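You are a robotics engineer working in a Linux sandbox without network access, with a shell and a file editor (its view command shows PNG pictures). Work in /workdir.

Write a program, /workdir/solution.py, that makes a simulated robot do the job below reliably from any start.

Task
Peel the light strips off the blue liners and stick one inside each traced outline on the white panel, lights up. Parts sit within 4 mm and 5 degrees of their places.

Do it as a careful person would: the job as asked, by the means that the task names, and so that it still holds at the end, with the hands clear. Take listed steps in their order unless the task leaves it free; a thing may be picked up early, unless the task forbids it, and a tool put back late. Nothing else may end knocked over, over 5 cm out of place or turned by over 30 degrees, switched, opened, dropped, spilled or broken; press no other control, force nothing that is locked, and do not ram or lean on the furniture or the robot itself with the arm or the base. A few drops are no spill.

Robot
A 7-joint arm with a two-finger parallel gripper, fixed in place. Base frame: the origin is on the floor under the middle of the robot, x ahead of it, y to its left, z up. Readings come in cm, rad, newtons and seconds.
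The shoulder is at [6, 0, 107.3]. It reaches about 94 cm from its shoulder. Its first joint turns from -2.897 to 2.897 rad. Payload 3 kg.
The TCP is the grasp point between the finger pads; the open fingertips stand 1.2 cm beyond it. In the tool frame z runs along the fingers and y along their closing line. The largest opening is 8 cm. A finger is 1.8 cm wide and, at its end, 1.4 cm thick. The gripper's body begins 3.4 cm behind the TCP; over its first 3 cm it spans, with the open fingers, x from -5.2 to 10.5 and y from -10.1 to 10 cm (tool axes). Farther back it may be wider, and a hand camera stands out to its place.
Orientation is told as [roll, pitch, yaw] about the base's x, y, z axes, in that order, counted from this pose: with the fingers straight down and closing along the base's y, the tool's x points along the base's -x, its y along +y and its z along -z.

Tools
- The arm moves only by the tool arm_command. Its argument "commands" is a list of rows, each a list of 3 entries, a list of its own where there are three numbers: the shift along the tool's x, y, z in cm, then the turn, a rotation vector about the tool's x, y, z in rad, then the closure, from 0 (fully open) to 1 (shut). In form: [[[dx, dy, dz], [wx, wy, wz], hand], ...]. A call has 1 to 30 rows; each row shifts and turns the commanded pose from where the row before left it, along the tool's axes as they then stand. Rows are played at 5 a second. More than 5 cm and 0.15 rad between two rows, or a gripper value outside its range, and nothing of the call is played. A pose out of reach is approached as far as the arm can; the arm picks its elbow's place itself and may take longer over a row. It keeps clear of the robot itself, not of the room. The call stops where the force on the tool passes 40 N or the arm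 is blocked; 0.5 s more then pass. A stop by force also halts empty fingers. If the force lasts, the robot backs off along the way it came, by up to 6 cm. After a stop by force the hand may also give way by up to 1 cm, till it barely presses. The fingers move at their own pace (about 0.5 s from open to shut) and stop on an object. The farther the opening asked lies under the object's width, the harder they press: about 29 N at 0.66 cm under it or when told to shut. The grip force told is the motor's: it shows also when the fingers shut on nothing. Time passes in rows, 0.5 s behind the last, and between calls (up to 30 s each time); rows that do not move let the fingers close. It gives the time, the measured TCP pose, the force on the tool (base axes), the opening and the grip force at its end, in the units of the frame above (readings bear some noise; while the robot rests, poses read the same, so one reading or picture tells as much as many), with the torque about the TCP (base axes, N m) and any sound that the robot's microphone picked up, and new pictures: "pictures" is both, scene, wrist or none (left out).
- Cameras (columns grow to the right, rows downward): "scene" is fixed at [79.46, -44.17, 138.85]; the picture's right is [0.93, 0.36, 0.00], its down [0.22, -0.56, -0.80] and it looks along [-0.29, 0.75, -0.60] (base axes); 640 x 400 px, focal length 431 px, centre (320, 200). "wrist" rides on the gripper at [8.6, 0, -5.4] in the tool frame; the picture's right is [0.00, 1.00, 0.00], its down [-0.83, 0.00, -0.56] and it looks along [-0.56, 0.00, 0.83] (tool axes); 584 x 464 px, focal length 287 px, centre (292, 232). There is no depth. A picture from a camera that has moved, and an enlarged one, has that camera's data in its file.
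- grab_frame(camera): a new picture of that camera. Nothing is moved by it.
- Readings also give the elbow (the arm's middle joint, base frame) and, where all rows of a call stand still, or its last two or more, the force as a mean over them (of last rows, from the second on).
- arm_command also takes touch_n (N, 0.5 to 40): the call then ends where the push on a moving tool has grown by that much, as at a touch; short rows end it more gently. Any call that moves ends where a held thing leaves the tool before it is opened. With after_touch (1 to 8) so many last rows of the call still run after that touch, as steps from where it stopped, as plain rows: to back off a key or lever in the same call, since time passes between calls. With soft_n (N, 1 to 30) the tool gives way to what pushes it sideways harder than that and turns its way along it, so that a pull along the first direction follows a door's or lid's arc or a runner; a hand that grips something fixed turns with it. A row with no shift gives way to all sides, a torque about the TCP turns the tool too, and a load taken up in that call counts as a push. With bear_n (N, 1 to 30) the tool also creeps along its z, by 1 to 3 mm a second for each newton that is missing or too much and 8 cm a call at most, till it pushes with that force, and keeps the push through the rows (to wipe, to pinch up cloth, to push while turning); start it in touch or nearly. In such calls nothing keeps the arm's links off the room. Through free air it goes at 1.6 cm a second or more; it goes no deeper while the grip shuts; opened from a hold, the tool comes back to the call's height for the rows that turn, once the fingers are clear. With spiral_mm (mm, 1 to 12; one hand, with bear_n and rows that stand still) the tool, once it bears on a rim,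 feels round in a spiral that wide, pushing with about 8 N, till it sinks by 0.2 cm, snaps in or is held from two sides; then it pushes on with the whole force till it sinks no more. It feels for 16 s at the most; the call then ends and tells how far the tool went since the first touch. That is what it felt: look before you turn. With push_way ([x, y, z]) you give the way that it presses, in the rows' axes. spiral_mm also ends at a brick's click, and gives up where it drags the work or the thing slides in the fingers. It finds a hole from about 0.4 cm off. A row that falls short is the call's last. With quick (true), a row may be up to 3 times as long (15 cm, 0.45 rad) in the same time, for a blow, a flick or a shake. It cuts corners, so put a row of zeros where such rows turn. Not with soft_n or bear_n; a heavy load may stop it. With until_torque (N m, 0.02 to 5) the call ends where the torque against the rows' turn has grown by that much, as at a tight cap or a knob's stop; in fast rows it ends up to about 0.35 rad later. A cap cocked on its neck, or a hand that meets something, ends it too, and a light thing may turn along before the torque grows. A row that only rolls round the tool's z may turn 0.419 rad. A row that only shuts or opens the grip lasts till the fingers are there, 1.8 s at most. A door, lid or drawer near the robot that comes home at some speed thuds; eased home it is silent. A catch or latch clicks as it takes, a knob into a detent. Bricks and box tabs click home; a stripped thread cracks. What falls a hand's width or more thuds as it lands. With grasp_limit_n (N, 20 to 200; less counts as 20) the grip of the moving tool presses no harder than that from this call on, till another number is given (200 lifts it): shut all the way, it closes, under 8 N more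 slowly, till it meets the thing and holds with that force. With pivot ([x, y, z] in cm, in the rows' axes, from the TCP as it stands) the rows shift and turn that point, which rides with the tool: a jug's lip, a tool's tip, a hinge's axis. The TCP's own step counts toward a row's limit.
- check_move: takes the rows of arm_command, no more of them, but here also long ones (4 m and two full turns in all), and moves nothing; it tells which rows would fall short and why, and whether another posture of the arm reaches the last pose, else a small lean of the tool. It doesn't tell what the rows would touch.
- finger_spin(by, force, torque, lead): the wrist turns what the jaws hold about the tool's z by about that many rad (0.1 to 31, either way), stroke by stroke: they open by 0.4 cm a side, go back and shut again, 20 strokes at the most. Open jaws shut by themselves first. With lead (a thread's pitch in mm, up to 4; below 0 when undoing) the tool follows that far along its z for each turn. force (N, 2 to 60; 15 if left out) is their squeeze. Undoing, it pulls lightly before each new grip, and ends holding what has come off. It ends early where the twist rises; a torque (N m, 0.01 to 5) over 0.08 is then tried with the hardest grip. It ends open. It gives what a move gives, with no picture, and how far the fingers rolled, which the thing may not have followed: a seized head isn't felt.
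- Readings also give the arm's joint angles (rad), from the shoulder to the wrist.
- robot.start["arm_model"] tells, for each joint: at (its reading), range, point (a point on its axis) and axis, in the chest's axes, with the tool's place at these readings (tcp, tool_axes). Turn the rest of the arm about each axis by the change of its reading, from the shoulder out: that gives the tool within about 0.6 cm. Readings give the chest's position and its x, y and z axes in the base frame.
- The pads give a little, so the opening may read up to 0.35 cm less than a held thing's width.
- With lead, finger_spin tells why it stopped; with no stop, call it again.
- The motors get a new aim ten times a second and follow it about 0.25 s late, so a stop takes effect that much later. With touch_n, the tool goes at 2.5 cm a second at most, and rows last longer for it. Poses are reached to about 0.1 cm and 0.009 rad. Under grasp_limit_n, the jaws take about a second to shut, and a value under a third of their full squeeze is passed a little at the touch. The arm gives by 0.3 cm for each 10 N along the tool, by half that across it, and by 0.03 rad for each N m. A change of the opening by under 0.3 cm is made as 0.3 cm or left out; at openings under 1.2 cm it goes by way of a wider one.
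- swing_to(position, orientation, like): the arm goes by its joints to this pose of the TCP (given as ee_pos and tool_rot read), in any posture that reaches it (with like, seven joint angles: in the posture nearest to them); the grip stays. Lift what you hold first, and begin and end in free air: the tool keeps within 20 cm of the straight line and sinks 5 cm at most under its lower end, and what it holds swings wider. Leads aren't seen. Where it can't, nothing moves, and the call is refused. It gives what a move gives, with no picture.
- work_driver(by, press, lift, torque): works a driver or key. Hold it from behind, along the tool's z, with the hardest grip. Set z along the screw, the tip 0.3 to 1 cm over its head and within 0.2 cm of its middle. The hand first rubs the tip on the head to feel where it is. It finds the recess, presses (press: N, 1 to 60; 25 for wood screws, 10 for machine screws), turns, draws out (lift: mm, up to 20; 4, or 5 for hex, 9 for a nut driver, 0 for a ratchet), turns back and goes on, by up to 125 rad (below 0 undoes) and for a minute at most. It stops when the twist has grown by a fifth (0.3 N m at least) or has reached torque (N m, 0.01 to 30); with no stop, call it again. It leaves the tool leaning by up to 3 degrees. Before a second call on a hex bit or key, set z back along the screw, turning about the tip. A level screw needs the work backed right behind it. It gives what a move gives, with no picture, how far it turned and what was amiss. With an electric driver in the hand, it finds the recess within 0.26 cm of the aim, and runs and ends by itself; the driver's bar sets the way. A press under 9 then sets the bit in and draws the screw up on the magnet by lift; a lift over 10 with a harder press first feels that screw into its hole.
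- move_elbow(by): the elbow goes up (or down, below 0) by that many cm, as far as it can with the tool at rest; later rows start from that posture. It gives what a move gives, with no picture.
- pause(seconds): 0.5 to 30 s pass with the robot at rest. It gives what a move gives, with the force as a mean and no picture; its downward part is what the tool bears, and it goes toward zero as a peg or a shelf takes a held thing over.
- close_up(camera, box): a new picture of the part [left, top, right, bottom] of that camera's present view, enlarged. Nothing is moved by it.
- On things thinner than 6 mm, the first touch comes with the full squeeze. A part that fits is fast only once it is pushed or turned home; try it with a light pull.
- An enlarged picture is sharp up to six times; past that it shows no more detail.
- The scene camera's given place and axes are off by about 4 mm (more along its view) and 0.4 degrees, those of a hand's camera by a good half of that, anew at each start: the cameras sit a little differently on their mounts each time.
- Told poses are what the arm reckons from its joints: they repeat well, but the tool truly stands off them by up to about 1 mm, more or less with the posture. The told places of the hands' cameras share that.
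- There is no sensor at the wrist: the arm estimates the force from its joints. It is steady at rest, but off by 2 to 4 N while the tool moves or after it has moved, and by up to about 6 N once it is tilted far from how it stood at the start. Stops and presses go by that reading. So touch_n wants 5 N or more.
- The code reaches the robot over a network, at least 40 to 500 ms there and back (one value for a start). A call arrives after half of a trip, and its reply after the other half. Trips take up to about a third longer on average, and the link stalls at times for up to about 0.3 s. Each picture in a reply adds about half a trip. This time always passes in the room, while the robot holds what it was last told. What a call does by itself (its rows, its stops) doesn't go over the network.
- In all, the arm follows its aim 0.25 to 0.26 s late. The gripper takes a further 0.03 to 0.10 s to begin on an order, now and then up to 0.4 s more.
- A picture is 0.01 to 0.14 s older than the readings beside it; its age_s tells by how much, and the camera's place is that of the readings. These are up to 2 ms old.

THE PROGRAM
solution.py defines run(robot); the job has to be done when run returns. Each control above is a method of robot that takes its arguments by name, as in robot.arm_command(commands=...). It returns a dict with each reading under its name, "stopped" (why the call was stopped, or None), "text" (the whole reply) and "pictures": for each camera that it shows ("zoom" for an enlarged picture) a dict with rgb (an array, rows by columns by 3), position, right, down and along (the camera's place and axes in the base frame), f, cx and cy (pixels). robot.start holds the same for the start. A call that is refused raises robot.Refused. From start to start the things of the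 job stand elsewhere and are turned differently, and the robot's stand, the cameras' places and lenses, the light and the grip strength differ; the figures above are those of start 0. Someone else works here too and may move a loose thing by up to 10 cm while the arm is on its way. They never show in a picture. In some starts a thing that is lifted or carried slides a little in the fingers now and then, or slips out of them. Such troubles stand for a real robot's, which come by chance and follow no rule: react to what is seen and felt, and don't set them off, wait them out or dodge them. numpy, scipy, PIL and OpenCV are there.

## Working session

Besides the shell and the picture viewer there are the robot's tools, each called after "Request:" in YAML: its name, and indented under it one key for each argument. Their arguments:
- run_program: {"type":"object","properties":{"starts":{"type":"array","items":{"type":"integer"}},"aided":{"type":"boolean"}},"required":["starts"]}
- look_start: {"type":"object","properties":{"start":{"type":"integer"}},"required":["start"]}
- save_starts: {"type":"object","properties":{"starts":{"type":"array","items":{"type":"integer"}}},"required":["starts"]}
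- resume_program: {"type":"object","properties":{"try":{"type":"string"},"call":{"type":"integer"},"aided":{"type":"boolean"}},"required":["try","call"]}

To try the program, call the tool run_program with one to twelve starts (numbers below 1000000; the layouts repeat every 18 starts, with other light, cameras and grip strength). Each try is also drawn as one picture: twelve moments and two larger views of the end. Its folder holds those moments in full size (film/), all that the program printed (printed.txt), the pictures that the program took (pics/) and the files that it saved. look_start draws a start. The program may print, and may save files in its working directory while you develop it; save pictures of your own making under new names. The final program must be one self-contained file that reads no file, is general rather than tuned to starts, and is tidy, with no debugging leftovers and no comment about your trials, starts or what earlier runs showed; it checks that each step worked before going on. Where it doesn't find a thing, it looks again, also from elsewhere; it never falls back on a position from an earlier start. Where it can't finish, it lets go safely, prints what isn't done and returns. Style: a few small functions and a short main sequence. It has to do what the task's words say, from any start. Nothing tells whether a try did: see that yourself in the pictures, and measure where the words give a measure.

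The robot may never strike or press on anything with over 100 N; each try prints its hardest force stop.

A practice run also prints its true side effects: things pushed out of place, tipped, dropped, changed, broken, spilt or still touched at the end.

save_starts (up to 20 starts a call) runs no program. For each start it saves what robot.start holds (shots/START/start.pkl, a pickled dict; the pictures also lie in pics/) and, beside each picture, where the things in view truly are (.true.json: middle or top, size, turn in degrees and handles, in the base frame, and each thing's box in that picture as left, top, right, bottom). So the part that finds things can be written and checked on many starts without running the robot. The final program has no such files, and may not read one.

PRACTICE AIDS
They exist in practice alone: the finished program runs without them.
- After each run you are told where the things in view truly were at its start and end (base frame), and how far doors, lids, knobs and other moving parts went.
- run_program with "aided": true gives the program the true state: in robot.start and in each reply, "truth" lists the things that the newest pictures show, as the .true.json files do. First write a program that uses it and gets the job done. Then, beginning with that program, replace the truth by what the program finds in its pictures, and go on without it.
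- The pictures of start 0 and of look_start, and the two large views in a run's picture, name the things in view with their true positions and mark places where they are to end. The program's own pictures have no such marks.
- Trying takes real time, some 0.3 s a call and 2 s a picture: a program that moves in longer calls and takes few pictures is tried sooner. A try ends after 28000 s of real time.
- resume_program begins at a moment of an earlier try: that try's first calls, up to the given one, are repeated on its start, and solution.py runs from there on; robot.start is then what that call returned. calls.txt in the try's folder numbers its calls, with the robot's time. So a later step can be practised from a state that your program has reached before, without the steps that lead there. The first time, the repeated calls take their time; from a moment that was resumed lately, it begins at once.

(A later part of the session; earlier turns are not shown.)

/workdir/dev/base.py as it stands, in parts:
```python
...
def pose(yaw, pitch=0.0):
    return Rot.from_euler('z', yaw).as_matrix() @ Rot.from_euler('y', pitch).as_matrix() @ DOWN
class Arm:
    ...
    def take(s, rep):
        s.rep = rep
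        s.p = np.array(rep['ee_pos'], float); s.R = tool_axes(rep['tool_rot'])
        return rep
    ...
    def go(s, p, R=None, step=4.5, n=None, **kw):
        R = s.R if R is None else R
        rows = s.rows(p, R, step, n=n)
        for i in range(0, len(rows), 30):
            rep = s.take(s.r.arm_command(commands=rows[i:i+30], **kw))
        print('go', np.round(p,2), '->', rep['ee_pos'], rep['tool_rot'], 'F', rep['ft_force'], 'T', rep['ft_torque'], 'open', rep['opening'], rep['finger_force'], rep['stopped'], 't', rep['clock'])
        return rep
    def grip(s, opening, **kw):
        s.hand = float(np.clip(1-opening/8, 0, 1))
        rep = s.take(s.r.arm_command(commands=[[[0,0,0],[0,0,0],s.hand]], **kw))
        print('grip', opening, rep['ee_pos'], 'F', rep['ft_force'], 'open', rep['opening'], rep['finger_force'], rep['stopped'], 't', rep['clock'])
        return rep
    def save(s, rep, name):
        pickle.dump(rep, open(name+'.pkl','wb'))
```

```bash
cd /workdir/runs/003_start1; ls . pics; grep -E '^(go|grip)' printed.txt; sed -n 2,8p printed.txt | cut -c1-600; cat calls.txt | cut -c1-150 | head -8
```

```text
.:
calls.txt
film
film.png
pics
pre.pkl
printed.txt
solution.py
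top.pkl
topz.pkl

pics:
000_scene.json
000_scene.png
000_wrist.json
000_wrist.png
001_zoom.json
001_zoom.png
003_wrist.json
003_wrist.png
004_zoom.json
004_zoom.png
008_wrist.json
008_wrist.png
009_wrist.json
009_wrist.png
010_wrist.json
010_wrist.png
011_wrist.json
011_wrist.png
021_scene.json
021_scene.png
021_wrist.json
021_wrist.png
go [ 45  35 108] -> [44.99, 35.04, 108.09] [0.007, 0.594, 0.787] F [-0.8, 0.1, -1.7] T [-0.26, -0.06, 0.13] open 8.0 0.0 None t 2.1
go [34.  29.2 85. ] -> [34.15, 29.09, 84.93] [-0.012, 0.002, 0.785] F [0.4, 1.0, -1.2] T [-0.17, -0.19, 0.25] open 8.0 0.0 None t 4.3
grip 2.6 [34.14, 29.05, 84.93] F [0.0, 1.1, -0.9] open 2.62 0.0 None t 5.5
go [34.  29.2 78. ] -> [34.0, 29.16, 77.97] [-0.002, 0.005, 0.785] F [0.3, 0.8, -2.0] T [-0.2, -0.1, 0.09] open 2.62 0.1 None t 6.7
go [34.   29.2  75.75] -> [33.99, 29.25, 75.76] [0.005, 0.0, 0.786] F [0.6, 1.2, -0.7] T [-0.31, 0.07, 0.27] open 2.62 0.2 None t 7.9
grip 0 [33.97, 29.26, 75.75] F [0.7, 1.1, -1.0] open 1.12 37.7 None t 9.0
go [34.  29.2 75.9] -> [34.06, 29.16, 75.93] [0.0, -0.009, 0.786] F [-1.0, -0.5, -0.9] T [-0.12, -0.08, 0.22] open 1.12 38.1 None t 9.9
go [34.   29.2  76.05] -> [33.95, 29.26, 76.03] [-0.002, 0.003, 0.786] F [0.0, -0.4, -0.7] T [-0.04, 0.06, 0.14] open 1.12 37.9 None t 10.7
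go [34.  29.2 76.2] -> [33.98, 29.15, 76.26] [-0.002, 0.003, 0.786] F [0.5, 0.7, -1.7] T [-0.08, 0.12, 0.1] open 1.12 37.5 None t 11.5
go [34.   29.2  76.35] -> [34.04, 29.23, 76.3] [-0.002, 0.005, 0.786] F [0.8, 0.1, -1.1] T [0.0, 0.13, 0.07] open 1.12 38.3 None t 12.3
go [34.  29.2 76.5] -> [34.01, 29.16, 76.48] [0.005, -0.002, 0.786] F [0.3, 0.2, -2.2] T [-0.04, 0.05, 0.16] open 1.12 38.0 None t 13.1
go [34.   29.2  76.65] -> [34.02, 29.19, 76.69] [0.0, -0.009, 0.786] F [1.1, -0.3, -1.9] T [-0.01, 0.17, 0.06] open 1.12 37.7 None t 13.9
go [34.  29.2 76.8] -> [33.92, 29.19, 76.77] [-0.001, 0.003, 0.786] F [0.9, -0.3, -1.5] T [0.0, 0.04, 0.04] open 1.12 38.3 None t 14.8
go [34.   29.2  76.95] -> [34.03, 29.2, 76.98] [-0.001, 0.003, 0.786] F [0.4, -0.4, -1.5] T [-0.07, -0.01, 0.03] open 1.12 38.2 None t 15.6
go [34.  29.2 80. ] -> [33.98, 29.24, 80.03] [-0.002, 0.0, 0.785] F [0.8, 0.2, -0.2] T [-0.16, 0.04, 0.0] open 1.12 37.9 None t 16.5
1.86 times; it has an f, cx and cy of its own
{'position': array([ 50.6 , -31.16, 153.78]), 'right': array([0.9888, 0.1495, 0.    ]), 'down': array([ 0.1134, -0.75  , -0.6516]), 'along': array([-0.0974,  0.6443, -0.7585]), 'f': 812.7, 'cx': 44.7, 'cy': 316.3, 'age_s': 0.058, 'rgb': (400, 640, 3)}
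go [ 45  35 108] -> [44.99, 35.04, 108.09] [0.007, 0.594, 0.787] F [-0.8, 0.1, -1.7] T [-0.26, -0.06, 0.13] open 8.0 0.0 None t 2.1
clock: 2.1
ee_pos: [44.99, 35.04, 108.09]
tool_rot: [0.007, 0.594, 0.787]
ft_force: [-0.8, 0.1, -1.7]
1 0.1 s close_up
2 2.1 s arm_command
3 2.2 s grab_frame
4 2.4 s close_up
5 4.3 s arm_command
6 5.5 s arm_command
7 5.6 s grab_frame
8 6.7 s arm_command
```

```bash
cd /workdir/runs/003_start1; python3 -c "
from PIL import Image
W=Image.new('RGB',(584*3,464*2))
for i,n in enumerate(['001_zoom','003_wrist','004_zoom','008_wrist','010_wrist','021_wrist']):
    W.paste(Image.open(f'pics/{n}.png').crop((0,0,584,464)),((i%3)*584,(i//3)*464))
W.save('/workdir/pics/a.png')
"
```

```text
(no output)
```

View /workdir/pics/a.png

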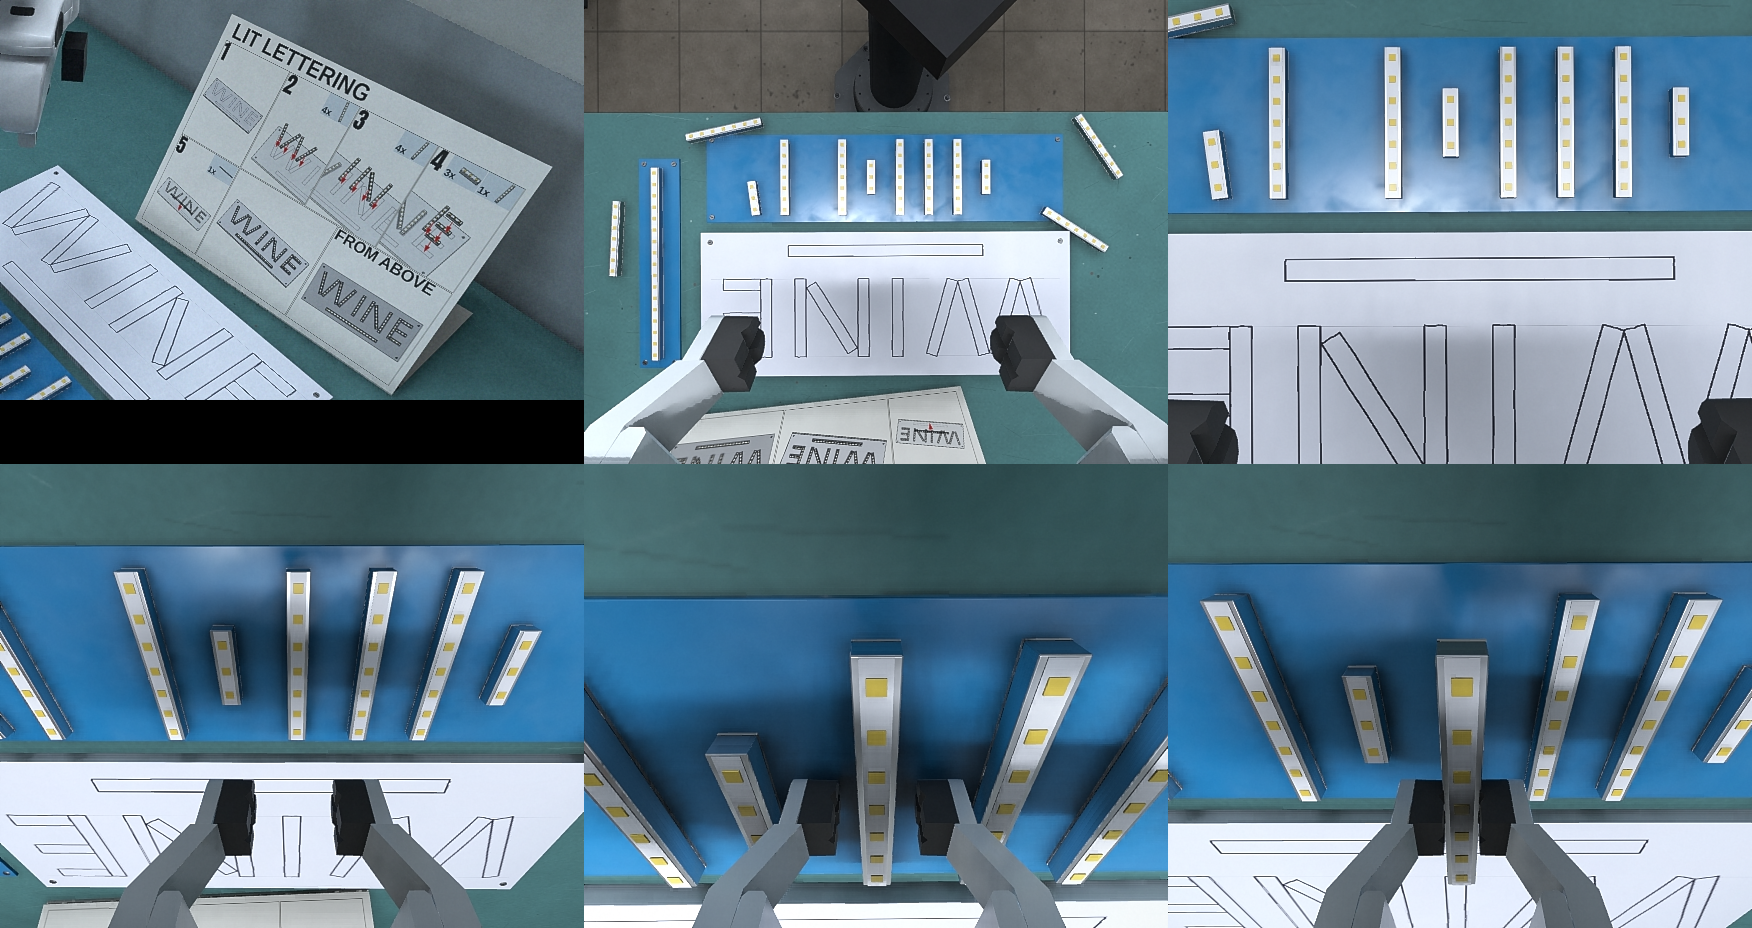

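```bash
cd /workdir; cat > dev/ortho.py <<'EOF'
import numpy as np, cv2
def project(pic, P):
    d = np.asarray(P) - pic['position']
    z = d @ pic['along']
    return np.stack([pic['cx'] + pic['f']*(d @ pic['right'])/z, pic['cy'] + pic['f']*(d @ pic['down'])/z], -1)
def ortho(pic, c, ang, w, h, z, res):
    u = np.array([np.cos(ang), np.sin(ang), 0]); v = np.array([-np.sin(ang), np.cos(ang), 0])
    X, Y = np.meshgrid(np.arange(-w/2, w/2, res), np.arange(h/2, -h/2, -res))
    P = np.array([c[0], c[1], z]) + X[...,None]*u + Y[...,None]*v
    q = project(pic, P).astype(np.float32) - 0.5
    return cv2.remap(pic['rgb'], q[...,0], q[...,1], cv2.INTER_CUBIC)
EOF
python3 -c "
import sys; sys.path.insert(0,'dev')
from ortho import *
import pickle
from PIL import Image
r=pickle.load(open('runs/003_start1/topz.pkl','rb')); p=r['pictures']['zoom']; print({k:v for k,v in p.items() if k!='rgb'}, r['text'])
r=pickle.load(open('runs/003_start1/top.pkl','rb')); p2=r['pictures']['wrist']
a=ortho(p,(46,42),np.radians(-45),60,30,74.5,0.04)
b=ortho(p2,(46,42),np.radians(-45),60,30,74.5,0.04)
Image.fromarray(np.vstack([a,b])).save('pics/a.png')
"
```

```text
{'position': array([ 42.17,  32.14, 117.28]), 'right': array([-0.7052,  0.709 ,  0.0041]), 'down': array([0.709 , 0.7052, 0.0033]), 'along': array([-6.0e-04,  5.2e-03, -1.0e+00]), 'f': 574.2, 'cx': 292.0, 'cy': 232.0, 'age_s': 0.023} 2.00 times; it has an f, cx and cy of its own
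```

View /workdir/pics/a.png

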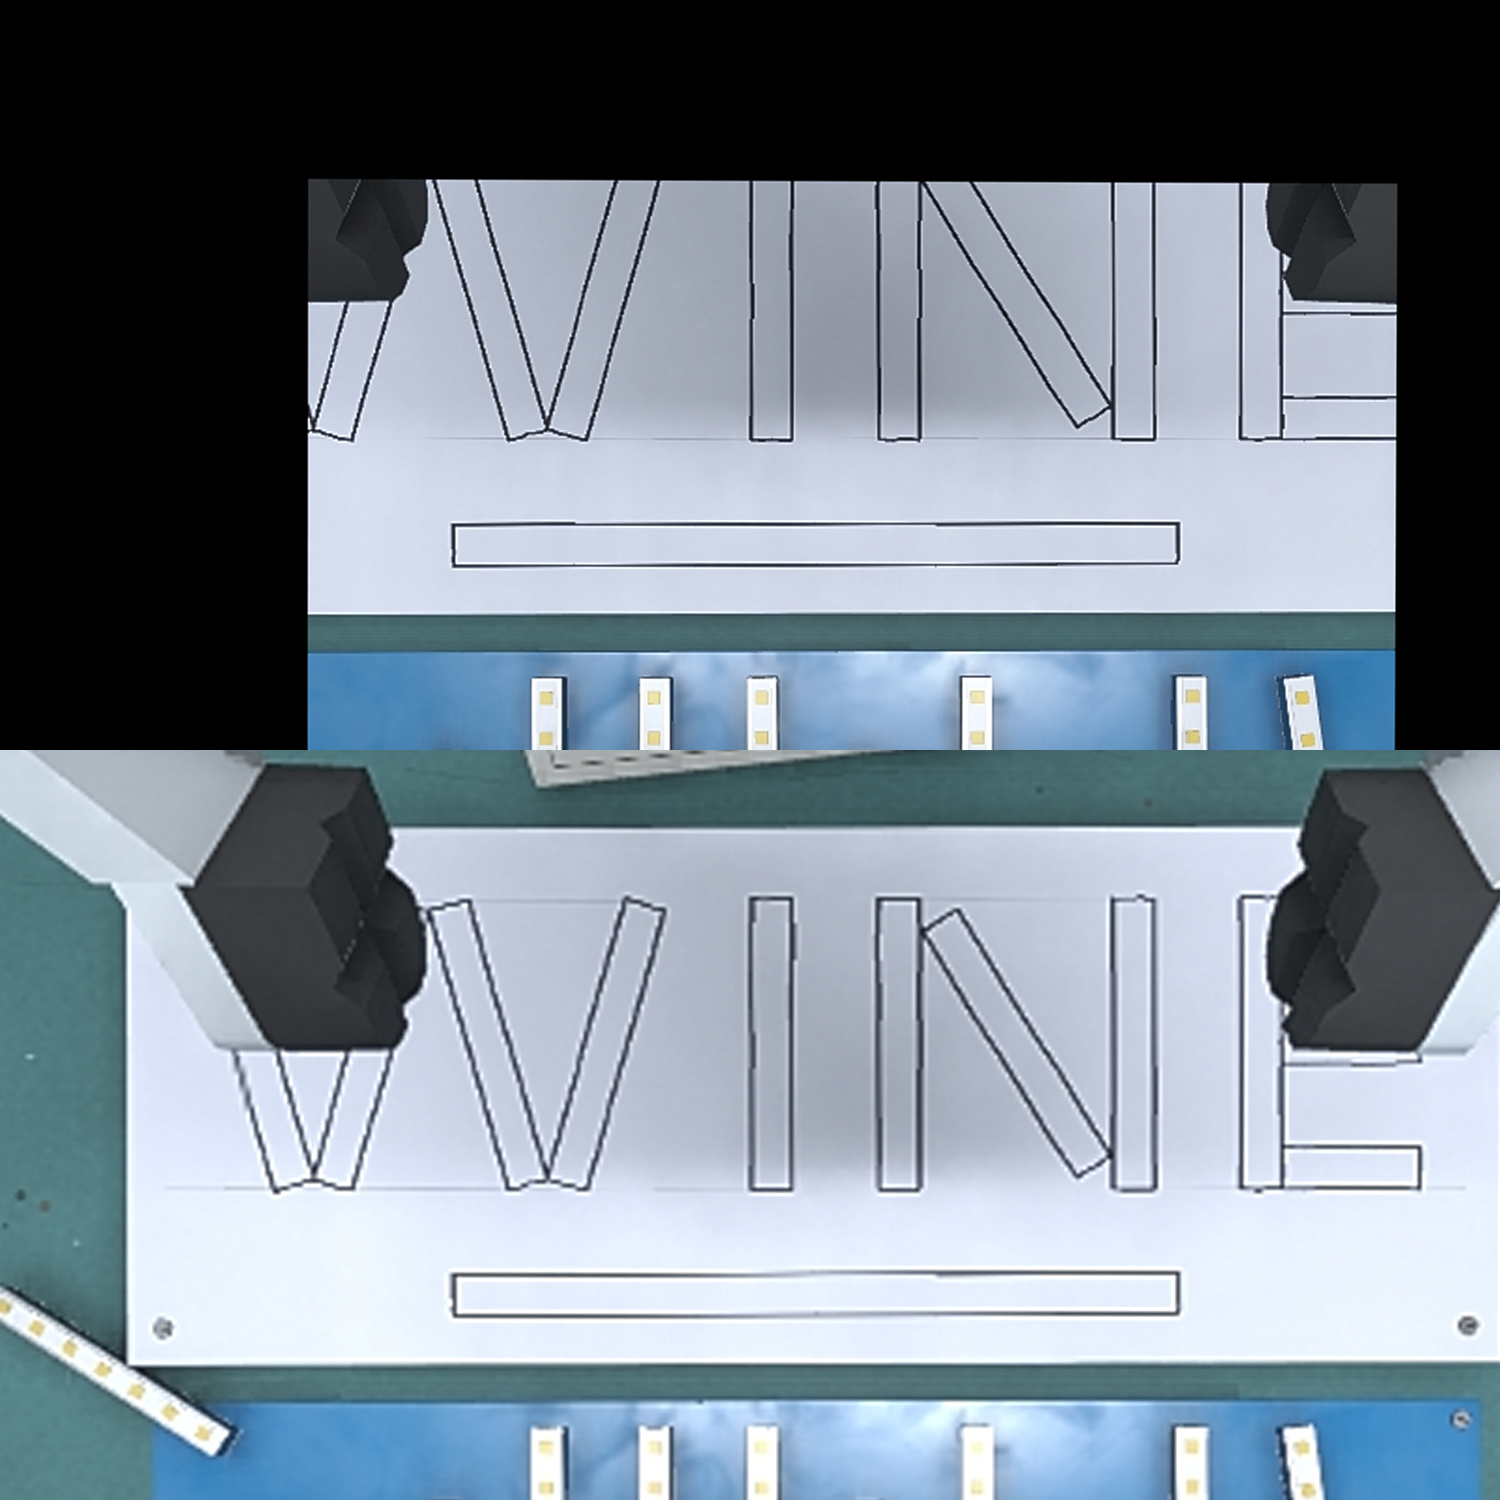

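```bash
cd /workdir; cat dev/base.py > solution.py; cat >> solution.py <<'EOF'
def run(robot):
    a = Arm(robot); a.hand = 1.0
    R = pose(np.radians(45)); x, y = 48.91, 43.73
    def tr(rep):
        T = rep['truth']; T = T if isinstance(T, list) else T['things']
        print([ (t['centre'], t['yaw'], t['tilt'], t['foot_top_z']) for t in T if np.hypot(t['centre'][0]-x, t['centre'][1]-y) < 3])
    a.go([x, y, 79], R)
    tr(a.go([x, y, 77], R, pictures='wrist'))
    for force in (5, 12, 25):
        tr(a.go([x, y, 74.5], R, step=0.15, touch_n=force, pictures='wrist'))
        print(a.rep['text'].split('joint angles')[0], a.rep['text'].split('chest axes')[1])
        a.take(robot.pause(seconds=1.5)); print('pause', a.rep['ee_pos'], a.rep['ft_force'])
        z = a.p[2]
        for i in range(8):
            a.go([x, y, z+0.15*(i+1)], R)
        tr(a.go([x, y, 77.5], R, pictures='wrist'))
        print(a.rep['text'].split('chest axes')[1])
EOF
```

```text
(no output)
```

Request:
resume_program:
  try: "003_start1"
  call: 19
  aided: true

```text
start 1: the program ran to its end; ended at 57 s after 35 calls; force stops 0; side effects: wine strip is still touched; picture: runs/004_start1/film.png
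truly, at the start (base frame, cm): long light strip middle [21.3, 52.9, 74.7], turned 103.0 degrees; long light strip middle [45.9, 17.3, 74.8], turned 45.0 degrees; long light strip middle [28.1, 35.1, 74.8], turned 45.0 degrees; long light strip middle [40.0, 23.3, 74.8], turned 45.0 degrees; long light strip middle [10.0, 46.8, 74.5], turned 79.0 degrees; long light strip middle [47.2, 6.1, 74.7], turned -32.0 degrees; long light strip middle [34.0, 29.2, 74.8], turned 45.0 degrees; long light strip middle [69.7, 5.9, 74.5], turned 42.0 degrees; long light strip middle [31.0, 32.2, 74.8], turned 45.0 degrees; short light strip middle [25.1, 38.1, 74.8], turned 45.0 degrees; short light strip middle [51.2, 16.3, 74.8], turned -128.0 degrees; short light strip middle [37.0, 26.2, 74.8], turned 45.0 degrees; underline light strip middle [68.0, 12.9, 74.8], turned 45.0 degrees; lettering leaflet middle [71.9, 51.6, 87.3], turned -39.0 degrees
truly, at the end (base frame, cm): long light strip middle [21.3, 52.9, 74.7], turned 103.0 degrees; long light strip middle [45.9, 17.3, 74.8], turned 45.0 degrees; long light strip middle [28.1, 35.1, 74.8], turned 45.0 degrees; long light strip middle [40.0, 23.3, 74.8], turned 45.0 degrees; long light strip middle [10.0, 46.8, 74.5], turned 79.0 degrees; long light strip middle [47.2, 6.1, 74.7], turned -32.0 degrees; long light strip middle [48.9, 43.8, 76.6], turned 45.0 degrees; long light strip middle [69.7, 5.9, 74.5], turned 42.0 degrees; long light strip middle [31.0, 32.2, 74.8], turned 45.0 degrees; short light strip middle [25.1, 38.1, 74.8], turned 45.0 degrees; short light strip middle [51.2, 16.3, 74.8], turned -128.0 degrees; short light strip middle [37.0, 26.2, 74.8], turned 45.0 degrees; underline light strip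 middle [68.0, 12.9, 74.8], turned 45.0 degrees; lettering leaflet middle [71.9, 51.6, 87.3], turned -39.0 degrees
[-0.09, -0.1, 0.15] open 1.12 37.7 None t 41.4
go [48.91 43.73 77.67] -> [48.92, 43.76, 77.62] [0.0, 0.004, 0.784] F [-0.6, 0.9, 0.1] T [-0.08, -0.12, 0.12] open 1.12 38.2 None t 42.2
go [48.91 43.73 77.5 ] -> [48.97, 43.64, 77.51] [0.0, 0.004, 0.784] F [-0.4, 1.5, 0.2] T [-0.14, -0.05, 0.18] open 1.12 37.6 None t 43.0
[([49.0, 43.6, 76.6], 45.0, 0, [76.0, 77.1])]
: [[1.0, 0.0, 0.0], [0.0, 1.0, 0.0], [0.0, 0.0, 1.0]]
go [48.91 43.73 74.5 ] -> [48.86, 43.67, 76.43] [0.0, -0.003, 0.784] F [-0.7, -0.9, 4.4] T [-0.15, 0.15, 0.25] open 1.12 37.9 stopped in row 17: the force on the tool changed by as much as was asked; the commanded pose now lies on the row's line, as far along as the tool got t 47.0
[([48.9, 43.7, 75.5], 45.0, 0, [75.0, 76.0])]
clock: 47.0
ee_pos: [48.86, 43.67, 76.43]
tool_rot: [0.0, -0.003, 0.784]
ft_force: [-0.7, -0.9, 4.4]
ft_torque: [-0.15, 0.15, 0.25]
opening: 1.12
finger_force: 37.9
 : [[1.0, 0.0, 0.0], [0.0, 1.0, 0.0], [0.0, 0.0, 1.0]]
stopped in row 17: the force on the tool changed by as much as was asked; the commanded pose now lies on the row's line, as far along as the tool got
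pause [48.86, 43.67, 76.44] [0.9, 0.5, -1.2]
go [48.91 43.73 76.59] -> [48.94, 43.79, 76.54] [0.0, -0.003, 0.784] F [0.9, 1.1, -2.2] T [-0.25, 0.11, 0.21] open 1.12 37.6 None t 50.0
go [48.91 43.73 76.74] -> [48.86, 43.77, 76.79] [0.0, -0.003, 0.784] F [0.8, 0.6, -2.6] T [-0.22, 0.1, 0.19] open 1.12 38.0 None t 50.8
go [48.91 43.73 76.89] -> [48.99, 43.68, 76.83] [0.005, 0.004, 0.792] F [1.4, 0.2, -1.9] T [-0.2, 0.17, 0.15] open 1.12 37.8 None t 51.6
go [48.91 43.73 77.04] -> [48.86, 43.79, 77.05] [-0.007, 0.002, 0.783] F [1.6, 1.1, -1.4] T [-0.16, 0.16, 0.06] open 1.12 38.0 None t 52.4
go [48.91 43.73 77.19] -> [48.86, 43.65, 77.14] [0.0, -0.004, 0.784] F [0.9, 1.1, -1.6] T [-0.16, 0.1, 0.07] open 1.12 37.5 None t 53.2
go [48.91 43.73 77.34] -> [48.96, 43.73, 77.4] [0.005, 0.003, 0.792] F [0.8, 0.4, -1.2] T [-0.09, 0.06, 0.01] open 1.12 38.4 None t 54.0
go [48.91 43.73 77.49] -> [48.95, 43.73, 77.51] [0.0, -0.005, 0.783] F [0.8, 0.6, -0.7] T [-0.13, 0.03, 0.0] open 1.12 38.1 None t 54.8
go [48.91 43.73 77.64] -> [48.86, 43.73, 77.59] [-0.007, 0.0, 0.784] F [0.8, 0.6, -1.9] T [-0.09, -0.01, 0.06] open 1.12 38.2 None t 55.6
go [48.91 43.73 77.5 ] -> [48.93, 43.76, 77.54] [0.005, 0.004, 0.784] F [0.3, 0.2, -0.3] T [-0.12, -0.12, 0.08] open 1.12 38.4 None t 56.4
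[([48.9, 43.7, 76.6], 45.0, 1, [76.1, 77.2])]
: [[1.0, 0.0, 0.0], [0.0, 1.0, 0.0], [0.0, 0.0, 1.0]]
```

```bash
cd /workdir/runs/004_start1; cut -c1-190 printed.txt | grep -vE '^(ee_pos|tool_rot|ft_|opening|finger|clock| :|: )' | head -30; ls pics
```

```text
go [48.91 43.73 79.  ] -> [48.95, 43.71, 79.05] [-0.002, 0.0, 0.786] F [0.1, -0.1, -0.6] T [-0.16, -0.18, 0.02] open 1.12 37.6 None t 18.2
go [48.91 43.73 77.  ] -> [48.9, 43.75, 76.97] [0.002, -0.002, 0.786] F [0.2, 1.1, -1.6] T [-0.06, 0.01, 0.13] open 1.12 38.1 None t 19.0
[([48.9, 43.7, 76.0], 45.0, 0, [75.5, 76.5])]
go [48.91 43.73 74.5 ] -> [48.9, 43.69, 76.46] [0.005, -0.002, 0.785] F [0.7, 0.8, -1.3] T [-0.11, 0.04, 0.34] open 1.12 38.1 stopped in row 5: the force on the tool changed by as much as wa
[([48.9, 43.7, 75.5], 45.0, 0, [75.0, 76.0])]
stopped in row 5: the force on the tool changed by as much as was asked; the commanded pose now lies on the row's line, as far along as the tool got
pause [48.9, 43.69, 76.46] [0.8, 0.8, -1.5]
go [48.91 43.73 76.61] -> [48.92, 43.74, 76.61] [-0.002, 0.004, 0.785] F [0.2, 0.9, -1.6] T [-0.09, -0.01, 0.2] open 1.12 37.7 None t 23.7
go [48.91 43.73 76.76] -> [48.92, 43.73, 76.75] [-0.002, 0.004, 0.785] F [0.3, 1.4, -2.2] T [-0.16, -0.01, 0.21] open 1.12 38.0 None t 24.5
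go [48.91 43.73 76.91] -> [48.94, 43.76, 76.96] [0.0, -0.009, 0.785] F [1.5, 1.5, -1.3] T [-0.24, 0.11, 0.16] open 1.12 37.8 None t 25.3
go [48.91 43.73 77.06] -> [48.94, 43.78, 76.99] [0.0, 0.004, 0.784] F [1.1, 1.8, -0.6] T [-0.28, 0.01, 0.18] open 1.12 38.3 None t 26.2
go [48.91 43.73 77.21] -> [48.88, 43.7, 77.22] [-0.002, 0.004, 0.784] F [0.9, 1.9, -1.4] T [-0.22, -0.03, 0.07] open 1.12 38.4 None t 27.0
go [48.91 43.73 77.36] -> [48.88, 43.68, 77.34] [0.005, -0.002, 0.783] F [1.6, 2.2, -1.1] T [-0.3, -0.08, 0.05] open 1.12 37.8 None t 27.9
go [48.91 43.73 77.51] -> [48.95, 43.78, 77.52] [0.005, 0.0, 0.783] F [0.8, 2.3, -1.8] T [-0.35, -0.22, 0.05] open 1.12 38.0 None t 28.7
go [48.91 43.73 77.66] -> [48.84, 43.71, 77.65] [-0.007, -0.003, 0.794] F [0.9, 1.0, -1.6] T [-0.13, -0.09, 0.07] open 1.12 37.9 None t 29.5
go [48.91 43.73 77.5 ] -> [48.99, 43.7, 77.52] [-0.002, 0.006, 0.784] F [1.0, 0.6, -1.2] T [-0.16, -0.09, 0.06] open 1.12 38.2 None t 30.3
[([49.0, 43.7, 76.5], 45.0, 0, [76.0, 77.1])]
go [48.91 43.73 74.5 ] -> [48.95, 43.68, 76.47] [0.005, -0.002, 0.784] F [1.4, 0.4, -0.8] T [-0.06, 0.06, 0.09] open 1.12 38.1 stopped in row 13: the force on the tool changed by as much as 
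[([49.0, 43.7, 75.5], 45.0, 0, [75.0, 76.0])]
stopped in row 13: the force on the tool changed by as much as was asked; the commanded pose now lies on the row's line, as far along as the tool got
pause [48.95, 43.68, 76.47] [1.6, 0.5, -1.3]
go [48.91 43.73 76.62] -> [48.91, 43.81, 76.56] [-0.007, -0.003, 0.784] F [1.4, 0.0, -1.1] T [-0.01, 0.11, -0.05] open 1.12 37.4 None t 36.5
go [48.91 43.73 76.77] -> [48.93, 43.7, 76.77] [0.005, -0.002, 0.784] F [1.9, 0.0, -0.6] T [-0.09, 0.05, -0.02] open 1.12 38.5 None t 37.3
go [48.91 43.73 76.92] -> [48.89, 43.7, 77.01] [-0.002, 0.004, 0.784] F [1.3, 0.3, 0.1] T [-0.05, 0.04, 0.05] open 1.12 38.0 None t 38.1
go [48.91 43.73 77.07] -> [48.87, 43.79, 76.99] [-0.002, 0.004, 0.784] F [0.8, 0.2, 0.5] T [-0.01, -0.05, 0.13] open 1.12 37.8 None t 38.9
go [48.91 43.73 77.22] -> [48.94, 43.73, 77.26] [0.005, -0.002, 0.792] F [0.6, 0.3, 0.5] T [-0.11, 0.05, 0.2] open 1.12 38.3 None t 39.7
go [48.91 43.73 77.37] -> [48.93, 43.74, 77.34] [0.0, -0.009, 0.784] F [0.4, 0.4, -0.4] T [-0.06, 0.01, 0.17] open 1.12 38.1 None t 40.5
go [48.91 43.73 77.52] -> [48.86, 43.73, 77.54] [-0.002, 0.004, 0.784] F [-0.5, 1.0, 0.4] T [-0.09, -0.1, 0.15] open 1.12 37.7 None t 41.4
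go [48.91 43.73 77.67] -> [48.92, 43.76, 77.62] [0.0, 0.004, 0.784] F [-0.6, 0.9, 0.1] T [-0.08, -0.12, 0.12] open 1.12 38.2 None t 42.2
go [48.91 43.73 77.5 ] -> [48.97, 43.64, 77.51] [0.0, 0.004, 0.784] F [-0.4, 1.5, 0.2] T [-0.14, -0.05, 0.18] open 1.12 37.6 None t 43.0
022_scene.json
022_scene.png
022_wrist.json
022_wrist.png
024_wrist.json
024_wrist.png
025_wrist.json
025_wrist.png
037_wrist.json
037_wrist.png
038_wrist.json
038_wrist.png
050_wrist.json
050_wrist.png
051_wrist.json
051_wrist.png
063_wrist.json
063_wrist.png
```

```bash
cd /workdir; cat dev/base.py > solution.py; cat >> solution.py <<'EOF'
def run(robot):
    a = Arm(robot); a.hand = 1.0
    R = pose(np.radians(45)); x, y = 48.91, 43.73
    def tr(rep):
        T = rep['truth']; T = T if isinstance(T, list) else T['things']
        print([ (t['centre'], t['yaw'], t['tilt'], t['foot_top_z']) for t in T if np.hypot(t['centre'][0]-x, t['centre'][1]-y) < 4])
    def pull():
        z = a.p[2]
        for i in range(6):
            a.go([x, y, z+0.2*(i+1)], R)
        tr(a.go([x, y, 77.8], R, pictures='wrist'))
    a.go([x, y, 79], R)
    a.go([x, y, 77], R)
    for force in (15, 28):
        a.go([x, y, 74.5], R, step=0.15, touch_n=5)
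        rep = a.take(robot.arm_command(commands=[[[0,0,0],[0,0,0],1.0]]*20, bear_n=force, pictures='wrist')); tr(rep)
        print('BEAR', rep['ee_pos'], rep['ft_force'], rep['clock'], rep['text'].split('chest axes')[1])
        pull()
    a.go([x, y, 74.5], R, step=0.15, touch_n=5)
    rep = a.take(robot.arm_command(commands=[[[0,0,0],[0,0,0],1.0]]*15, bear_n=15))
    z = a.p[2]
    a.grip(2.4); print(a.rep['text'].split('chest axes')[1])
    tr(a.go([x, y, 80], R, pictures='wrist'))
    robot.pause(seconds=3)
    a.go([x, y, 76.45], R, step=1)
    a.grip(0)
    pull()
EOF
```

```text
(no output)
```

Request:
resume_program:
  try: "003_start1"
  call: 19
  aided: true

```text
start 1: the program ran to its end; ended at 65 s after 34 calls; force stops 0; side effects: wine strip is still touched; picture: runs/005_start1/film.png
truly, at the start (base frame, cm): long light strip middle [21.3, 52.9, 74.7], turned 103.0 degrees; long light strip middle [45.9, 17.3, 74.8], turned 45.0 degrees; long light strip middle [28.1, 35.1, 74.8], turned 45.0 degrees; long light strip middle [40.0, 23.3, 74.8], turned 45.0 degrees; long light strip middle [10.0, 46.8, 74.5], turned 79.0 degrees; long light strip middle [47.2, 6.1, 74.7], turned -32.0 degrees; long light strip middle [34.0, 29.2, 74.8], turned 45.0 degrees; long light strip middle [69.7, 5.9, 74.5], turned 42.0 degrees; long light strip middle [31.0, 32.2, 74.8], turned 45.0 degrees; short light strip middle [25.1, 38.1, 74.8], turned 45.0 degrees; short light strip middle [51.2, 16.3, 74.8], turned -128.0 degrees; short light strip middle [37.0, 26.2, 74.8], turned 45.0 degrees; underline light strip middle [68.0, 12.9, 74.8], turned 45.0 degrees; lettering leaflet middle [71.9, 51.6, 87.3], turned -39.0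 degrees
truly, at the end (base frame, cm): long light strip middle [21.3, 52.9, 74.7], turned 103.0 degrees; long light strip middle [45.9, 17.3, 74.8], turned 45.0 degrees; long light strip middle [28.1, 35.1, 74.8], turned 45.0 degrees; long light strip middle [40.0, 23.3, 74.8], turned 45.0 degrees; long light strip middle [10.0, 46.8, 74.5], turned 79.0 degrees; long light strip middle [47.2, 6.1, 74.7], turned -32.0 degrees; long light strip middle [49.0, 43.8, 76.8], turned 45.0 degrees; long light strip middle [69.7, 5.9, 74.5], turned 42.0 degrees; long light strip middle [31.0, 32.2, 74.8], turned 45.0 degrees; short light strip middle [25.1, 38.1, 74.8], turned 45.0 degrees; short light strip middle [51.2, 16.3, 74.8], turned -128.0 degrees; short light strip middle [37.0, 26.2, 74.8], turned 45.0 degrees; underline light strip middle [68.0, 12.9, 74.8], turned 45.0 degrees; lettering leaflet middle [71.9, 51.6, 87.3], turned -39.0 degrees
6, 43.53, 76.38] [0.0, 0.005, 0.785] F [2.2, 1.6, 0.1] T [-0.21, 0.08, 0.04] open 1.12 38.2 None t 41.0
go [48.91 43.73 77.19] -> [48.79, 43.7, 77.1] [0.0, 0.007, 0.786] F [1.0, 1.7, -1.5] T [-0.29, -0.09, 0.11] open 1.12 38.5 None t 41.8
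go [48.91 43.73 77.39] -> [48.94, 43.78, 77.41] [-0.005, 0.0, 0.785] F [0.5, 2.3, -0.5] T [-0.35, -0.11, 0.11] open 1.12 38.0 None t 42.6
go [48.91 43.73 77.59] -> [48.95, 43.68, 77.66] [0.004, -0.006, 0.785] F [-0.4, 2.2, -0.1] T [-0.25, -0.09, 0.06] open 1.12 38.1 None t 43.4
go [48.91 43.73 77.8 ] -> [48.92, 43.77, 77.72] [0.0, 0.009, 0.786] F [0.2, 1.5, -0.2] T [-0.21, -0.12, 0.12] open 1.12 38.2 None t 44.2
[([48.9, 43.7, 76.9], 45.0, 0, [76.3, 77.4])]
go [48.91 43.73 74.5 ] -> [48.98, 43.8, 76.38] [0.0, 0.007, 0.786] F [0.8, 0.6, 0.3] T [-0.4, 0.04, 0.28] open 1.12 38.1 stopped in row 12: the force on the tool changed by as much as was asked; the commanded pose now lies on the row's line, as far along as the tool got t 47.4
grip 2.4 [48.97, 43.8, 76.36] F [0.9, 0.7, 0.1] open 2.4 0.1 None t 52.5
: [[1.0, 0.0, 0.0], [0.0, 1.0, 0.0], [0.0, 0.0, 1.0]]
go [48.91 43.73 80.  ] -> [48.8, 43.71, 79.2] [0.0, 0.0, 0.784] F [1.0, 2.1, -1.7] T [-0.31, 0.1, 0.32] open 2.4 0.0 None t 53.4
[([49.0, 43.8, 75.5], 45.0, 0, [75.0, 76.0])]
go [48.91 43.73 76.45] -> [48.94, 43.7, 76.45] [0.0, 0.002, 0.784] F [-0.3, 1.5, -1.8] T [-0.36, -0.05, 0.16] open 2.4 0.1 None t 58.4
grip 0 [48.94, 43.69, 76.45] F [-0.3, 1.5, -1.6] open 1.12 38.8 None t 59.4
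go [48.91 43.73 76.65] -> [48.94, 43.79, 76.68] [0.0, 0.002, 0.784] F [-0.2, 0.8, -2.3] T [-0.29, 0.02, 0.05] open 1.12 37.8 None t 60.2
go [48.91 43.73 76.85] -> [48.9, 43.69, 76.89] [0.002, -0.009, 0.792] F [0.4, 0.9, -1.7] T [-0.3, 0.23, 0.13] open 1.12 38.1 None t 61.0
go [48.91 43.73 77.05] -> [48.88, 43.68, 76.98] [-0.002, 0.004, 0.782] F [0.3, 1.6, -1.8] T [-0.36, 0.25, 0.12] open 1.12 38.0 None t 61.8
go [48.91 43.73 77.25] -> [48.94, 43.76, 77.3] [-0.002, 0.005, 0.782] F [0.1, 0.5, -1.3] T [-0.25, 0.21, 0.04] open 1.12 38.0 None t 62.6
go [48.91 43.73 77.45] -> [48.93, 43.77, 77.4] [0.0, -0.007, 0.792] F [0.5, 0.4, -1.9] T [-0.18, 0.21, 0.04] open 1.12 37.8 None t 63.4
go [48.91 43.73 77.65] -> [48.94, 43.71, 77.66] [0.005, 0.0, 0.782] F [1.0, 0.1, -2.0] T [-0.16, 0.31, 0.02] open 1.12 38.3 None t 64.2
go [48.91 43.73 77.8 ] -> [48.85, 43.74, 77.79] [-0.002, 0.005, 0.782] F [0.7, 0.7, -2.1] T [-0.24, 0.14, 0.04] open 1.12 38.2 None t 65.0
[([49.0, 43.8, 76.8], 45.0, 0, [76.3, 77.4])]
```

```bash
cd /workdir/runs/005_start1; sed -E 's/^go \[[^]]*\] //' printed.txt | cut -c1-220 | head -50
```

```text
-> [48.95, 43.71, 79.05] [-0.002, 0.0, 0.786] F [0.1, -0.1, -0.6] T [-0.16, -0.18, 0.02] open 1.12 37.6 None t 18.2
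-> [48.9, 43.75, 76.97] [0.002, -0.002, 0.786] F [0.2, 1.1, -1.6] T [-0.06, 0.01, 0.13] open 1.12 38.1 None t 19.0
-> [48.91, 43.66, 76.46] [0.006, -0.002, 0.786] F [0.6, 1.3, -0.6] T [-0.11, -0.06, 0.27] open 1.12 38.0 stopped in row 6: the force on the tool changed by as much as was asked; the commanded pose now lies on the row's l
[([49.0, 43.7, 75.5], 45.0, 0, [75.0, 76.0])]
BEAR [48.93, 43.73, 76.45] [-3.5, -3.1, 13.2] 25.3 : [[1.0, 0.0, 0.0004], [0.0, 1.0, 0.0003], [-0.0004, -0.0003, 1.0]]
-> [48.99, 43.81, 76.45] [0.0, -0.001, 0.785] F [-1.2, -1.5, 9.6] T [0.04, -0.1, 0.24] open 1.12 37.7 None t 26.2
-> [48.99, 43.8, 76.44] [-0.002, -0.001, 0.785] F [6.2, 5.0, 1.1] T [-0.25, 0.11, 0.21] open 1.12 38.3 None t 27.0
-> [48.76, 43.61, 76.88] [-0.002, 0.002, 0.785] F [1.5, 1.7, -0.9] T [-0.24, -0.03, 0.03] open 1.12 37.8 None t 27.8
-> [48.87, 43.72, 77.27] [-0.002, 0.004, 0.785] F [0.6, 1.8, -1.8] T [-0.29, -0.17, 0.07] open 1.12 38.3 None t 28.6
-> [48.87, 43.73, 77.47] [-0.002, 0.002, 0.785] F [0.5, 1.2, -2.1] T [-0.19, -0.16, 0.02] open 1.12 37.8 None t 29.4
-> [49.01, 43.72, 77.68] [0.005, -0.003, 0.785] F [-0.1, 1.5, -1.0] T [-0.25, -0.25, -0.01] open 1.12 37.7 None t 30.4
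-> [48.89, 43.73, 77.76] [-0.004, 0.003, 0.785] F [0.9, 1.2, -1.1] T [-0.19, -0.14, -0.02] open 1.12 38.0 None t 31.2
[([48.9, 43.7, 76.8], 45.0, 0, [76.3, 77.3])]
-> [48.86, 43.68, 76.43] [-0.002, 0.001, 0.785] F [1.6, 0.3, 1.3] T [-0.15, 0.18, 0.13] open 1.12 38.7 stopped in row 10: the force on the tool changed by as much as was asked; the commanded pose now lies on the row's li
[([48.9, 43.7, 75.5], 45.0, 0, [75.0, 76.0])]
BEAR [48.87, 43.69, 76.39] [-6.7, -8.0, 28.0] 38.5 : [[1.0, 0.0, 0.0007], [0.0, 1.0, 0.0006], [-0.0007, -0.0006, 1.0]]
-> [49.01, 43.86, 76.37] [0.002, -0.005, 0.785] F [-2.9, -3.3, 23.0] T [-0.52, 0.09, 0.09] open 1.12 38.5 None t 39.4
-> [49.01, 43.85, 76.37] [0.002, -0.003, 0.785] F [0.9, 2.4, 13.0] T [-0.23, -0.12, 0.07] open 1.12 37.8 None t 40.2
-> [48.76, 43.53, 76.38] [0.0, 0.005, 0.785] F [2.2, 1.6, 0.1] T [-0.21, 0.08, 0.04] open 1.12 38.2 None t 41.0
-> [48.79, 43.7, 77.1] [0.0, 0.007, 0.786] F [1.0, 1.7, -1.5] T [-0.29, -0.09, 0.11] open 1.12 38.5 None t 41.8
-> [48.94, 43.78, 77.41] [-0.005, 0.0, 0.785] F [0.5, 2.3, -0.5] T [-0.35, -0.11, 0.11] open 1.12 38.0 None t 42.6
-> [48.95, 43.68, 77.66] [0.004, -0.006, 0.785] F [-0.4, 2.2, -0.1] T [-0.25, -0.09, 0.06] open 1.12 38.1 None t 43.4
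-> [48.92, 43.77, 77.72] [0.0, 0.009, 0.786] F [0.2, 1.5, -0.2] T [-0.21, -0.12, 0.12] open 1.12 38.2 None t 44.2
[([48.9, 43.7, 76.9], 45.0, 0, [76.3, 77.4])]
-> [48.98, 43.8, 76.38] [0.0, 0.007, 0.786] F [0.8, 0.6, 0.3] T [-0.4, 0.04, 0.28] open 1.12 38.1 stopped in row 12: the force on the tool changed by as much as was asked; the commanded pose now lies on the row's line, a
grip 2.4 [48.97, 43.8, 76.36] F [0.9, 0.7, 0.1] open 2.4 0.1 None t 52.5
: [[1.0, 0.0, 0.0], [0.0, 1.0, 0.0], [0.0, 0.0, 1.0]]
-> [48.8, 43.71, 79.2] [0.0, 0.0, 0.784] F [1.0, 2.1, -1.7] T [-0.31, 0.1, 0.32] open 2.4 0.0 None t 53.4
[([49.0, 43.8, 75.5], 45.0, 0, [75.0, 76.0])]
-> [48.94, 43.7, 76.45] [0.0, 0.002, 0.784] F [-0.3, 1.5, -1.8] T [-0.36, -0.05, 0.16] open 2.4 0.1 None t 58.4
grip 0 [48.94, 43.69, 76.45] F [-0.3, 1.5, -1.6] open 1.12 38.8 None t 59.4
-> [48.94, 43.79, 76.68] [0.0, 0.002, 0.784] F [-0.2, 0.8, -2.3] T [-0.29, 0.02, 0.05] open 1.12 37.8 None t 60.2
-> [48.9, 43.69, 76.89] [0.002, -0.009, 0.792] F [0.4, 0.9, -1.7] T [-0.3, 0.23, 0.13] open 1.12 38.1 None t 61.0
-> [48.88, 43.68, 76.98] [-0.002, 0.004, 0.782] F [0.3, 1.6, -1.8] T [-0.36, 0.25, 0.12] open 1.12 38.0 None t 61.8
-> [48.94, 43.76, 77.3] [-0.002, 0.005, 0.782] F [0.1, 0.5, -1.3] T [-0.25, 0.21, 0.04] open 1.12 38.0 None t 62.6
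-> [48.93, 43.77, 77.4] [0.0, -0.007, 0.792] F [0.5, 0.4, -1.9] T [-0.18, 0.21, 0.04] open 1.12 37.8 None t 63.4
-> [48.94, 43.71, 77.66] [0.005, 0.0, 0.782] F [1.0, 0.1, -2.0] T [-0.16, 0.31, 0.02] open 1.12 38.3 None t 64.2
-> [48.85, 43.74, 77.79] [-0.002, 0.005, 0.782] F [0.7, 0.7, -2.1] T [-0.24, 0.14, 0.04] open 1.12 38.2 None t 65.0
[([49.0, 43.8, 76.8], 45.0, 0, [76.3, 77.4])]
```

```bash
cd /workdir; cat dev/base.py > solution.py; cat >> solution.py <<'EOF'
def run(robot):
    a = Arm(robot); a.hand = 1.0
    R = pose(np.radians(45)); x, y = 48.91, 43.73
    side = np.array([-0.707, 0.707, 0])
    def tr(rep, c):
        T = rep['truth']; T = T if isinstance(T, list) else T['things']
        print('TRUTH', [ (t['centre'], t['yaw'], t['tilt'], t['foot_top_z']) for t in T if np.hypot(t['centre'][0]-c[0], t['centre'][1]-c[1]) < 2.5])
    def push(c, z):
        c = np.array([c[0], c[1], z])
        a.go(c + [0,0,3], R); a.go(c + [0,0,3], R); a.grip(0)
        a.go(c + [0,0,3] + 2.4*side, R); a.go(c + 2.4*side, R, step=1)
        for k in (2.1, 1.9, 1.7, 1.5):
            a.go(c + k*side, R, step=0.2)
        a.go(c + 2.4*side, R)
        tr(a.go(c + [0,0,3] + 2.4*side, R, pictures='wrist'), c)
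    a.go([x, y, 79], R)
    a.go([x, y, 77], R)
    a.go([x, y, 74.5], R, step=0.15, touch_n=5)
    rep = a.take(robot.arm_command(commands=[[[0,0,0],[0,0,0],1.0]]*20, bear_n=20))
    a.grip(2.4)
    tr(a.go([x, y, 80], R, pictures='wrist'), (x,y))
    print('pressed'); push((x, y), 76.5)
    a.go([x, y, 80], R)
    print('liner'); push((45.9, 17.3), 75.8)
EOF
```

```text
(no output)
```

Request:
resume_program:
  try: "003_start1"
  call: 19
  aided: true

```text
start 1: the program ran to its end; ended at 52 s after 29 calls; force stops 0; side effects: none; picture: runs/006_start1/film.png
truly, at the start (base frame, cm): long light strip middle [21.3, 52.9, 74.7], turned 103.0 degrees; long light strip middle [45.9, 17.3, 74.8], turned 45.0 degrees; long light strip middle [28.1, 35.1, 74.8], turned 45.0 degrees; long light strip middle [40.0, 23.3, 74.8], turned 45.0 degrees; long light strip middle [10.0, 46.8, 74.5], turned 79.0 degrees; long light strip middle [47.2, 6.1, 74.7], turned -32.0 degrees; long light strip middle [34.0, 29.2, 74.8], turned 45.0 degrees; long light strip middle [69.7, 5.9, 74.5], turned 42.0 degrees; long light strip middle [31.0, 32.2, 74.8], turned 45.0 degrees; short light strip middle [25.1, 38.1, 74.8], turned 45.0 degrees; short light strip middle [51.2, 16.3, 74.8], turned -128.0 degrees; short light strip middle [37.0, 26.2, 74.8], turned 45.0 degrees; underline light strip middle [68.0, 12.9, 74.8], turned 45.0 degrees; lettering leaflet middle [71.9, 51.6, 87.3], turned -39.0 degrees
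truly, at the end (base frame, cm): long light strip middle [46.3, 16.9, 74.8], turned 45.0 degrees; long light strip middle [40.0, 23.3, 74.8], turned 45.0 degrees; long light strip middle [10.0, 46.8, 74.5], turned 79.0 degrees; long light strip middle [47.2, 6.1, 74.7], turned -32.0 degrees; long light strip middle [49.3, 43.5, 75.5], turned 45.0 degrees; long light strip middle [69.7, 5.9, 74.5], turned 42.0 degrees; short light strip middle [51.2, 16.3, 74.8], turned -128.0 degrees; short light strip middle [37.0, 26.2, 74.8], turned 45.0 degrees; underline light strip middle [68.0, 12.9, 74.8], turned 45.0 degrees; lettering leaflet middle [71.9, 51.6, 87.3], turned -39.0 degrees
 32.6
go [47.43 45.21 76.5 ] -> [47.51, 45.23, 76.52] [0.002, -0.003, 0.786] F [1.9, 1.7, -0.4] T [-0.28, 0.24, 0.08] open 0.0 28.9 None t 33.6
go [47.57 45.07 76.5 ] -> [47.5, 45.09, 76.55] [0.002, -0.005, 0.786] F [1.3, 1.7, -0.4] T [-0.29, 0.14, 0.07] open 0.0 28.6 None t 34.4
go [47.71 44.93 76.5 ] -> [47.72, 44.91, 76.49] [-0.005, 0.002, 0.787] F [1.4, 2.0, -1.4] T [-0.4, 0.19, 0.1] open 0.0 29.1 None t 35.4
go [47.85 44.79 76.5 ] -> [47.81, 44.8, 76.48] [0.007, 0.003, 0.787] F [-0.4, 1.7, -0.6] T [-0.37, -0.1, 0.07] open 0.0 29.4 None t 36.2
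go [47.21 45.43 76.5 ] -> [47.25, 45.4, 76.45] [0.002, -0.004, 0.778] F [0.2, 0.7, 0.6] T [-0.18, -0.17, 0.05] open 0.0 29.1 None t 37.0
go [47.21 45.43 79.5 ] -> [47.16, 45.45, 79.53] [-0.005, 0.001, 0.787] F [0.7, 0.4, 0.0] T [-0.13, 0.05, 0.09] open 0.0 28.7 None t 37.8
TRUTH [([49.3, 43.5, 75.5], 45.0, 0, [75.0, 76.0])]
go [48.91 43.73 80.  ] -> [48.92, 43.66, 80.06] [-0.005, 0.001, 0.787] F [1.5, 0.1, 0.7] T [-0.13, 0.05, 0.11] open 0.0 29.2 None t 38.8
liner
go [45.9 17.3 78.8] -> [45.92, 17.47, 78.73] [0.005, 0.002, 0.78] F [-0.3, 1.7, 0.5] T [-0.31, -0.03, 0.14] open 0.0 29.4 None t 41.4
go [45.9 17.3 78.8] -> [45.93, 17.21, 78.76] [0.0, -0.005, 0.791] F [-0.9, 1.1, 0.2] T [-0.14, -0.08, 0.12] open 0.0 29.1 None t 42.9
grip 0 [45.95, 17.2, 78.76] F [-0.8, 1.2, 0.3] open 0.0 28.6 None t 43.7
go [44.2 19.  78.8] -> [44.17, 19.03, 78.88] [-0.002, 0.007, 0.789] F [1.6, 0.6, -2.1] T [-0.2, 0.05, 0.2] open 0.0 29.8 None t 44.7
go [44.2 19.  75.8] -> [44.21, 19.01, 75.69] [0.002, -0.004, 0.78] F [0.3, 0.0, -0.7] T [-0.15, 0.0, 0.16] open 0.0 28.5 None t 46.1
go [44.42 18.78 75.8 ] -> [44.39, 18.78, 75.86] [0.002, -0.004, 0.78] F [0.5, -0.8, -0.6] T [-0.12, 0.12, 0.14] open 0.0 29.3 None t 47.1
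go [44.56 18.64 75.8 ] -> [44.54, 18.68, 75.81] [-0.005, 0.002, 0.791] F [-2.0, 1.5, 0.7] T [-0.17, 0.04, 0.14] open 0.0 28.7 None t 48.1
go [44.7 18.5 75.8] -> [44.72, 18.47, 75.73] [0.005, 0.003, 0.785] F [-0.2, -0.3, -0.9] T [-0.2, 0.04, 0.17] open 0.0 28.4 None t 49.1
go [44.84 18.36 75.8 ] -> [44.86, 18.34, 75.86] [-0.002, -0.005, 0.786] F [1.5, 1.3, -2.0] T [-0.46, 0.27, 0.14] open 0.0 28.8 None t 49.9
go [44.2 19.  75.8] -> [44.2, 18.99, 75.82] [0.003, 0.004, 0.783] F [0.6, 0.1, -2.0] T [-0.24, 0.04, 0.19] open 0.0 29.4 None t 50.7
go [44.2 19.  78.8] -> [44.2, 18.91, 78.76] [-0.002, -0.003, 0.784] F [1.3, 0.0, -0.6] T [-0.23, 0.05, 0.14] open 0.0 28.8 None t 51.5
TRUTH [([46.3, 16.9, 74.8], 45.0, 0, [74.3, 75.3])]
```

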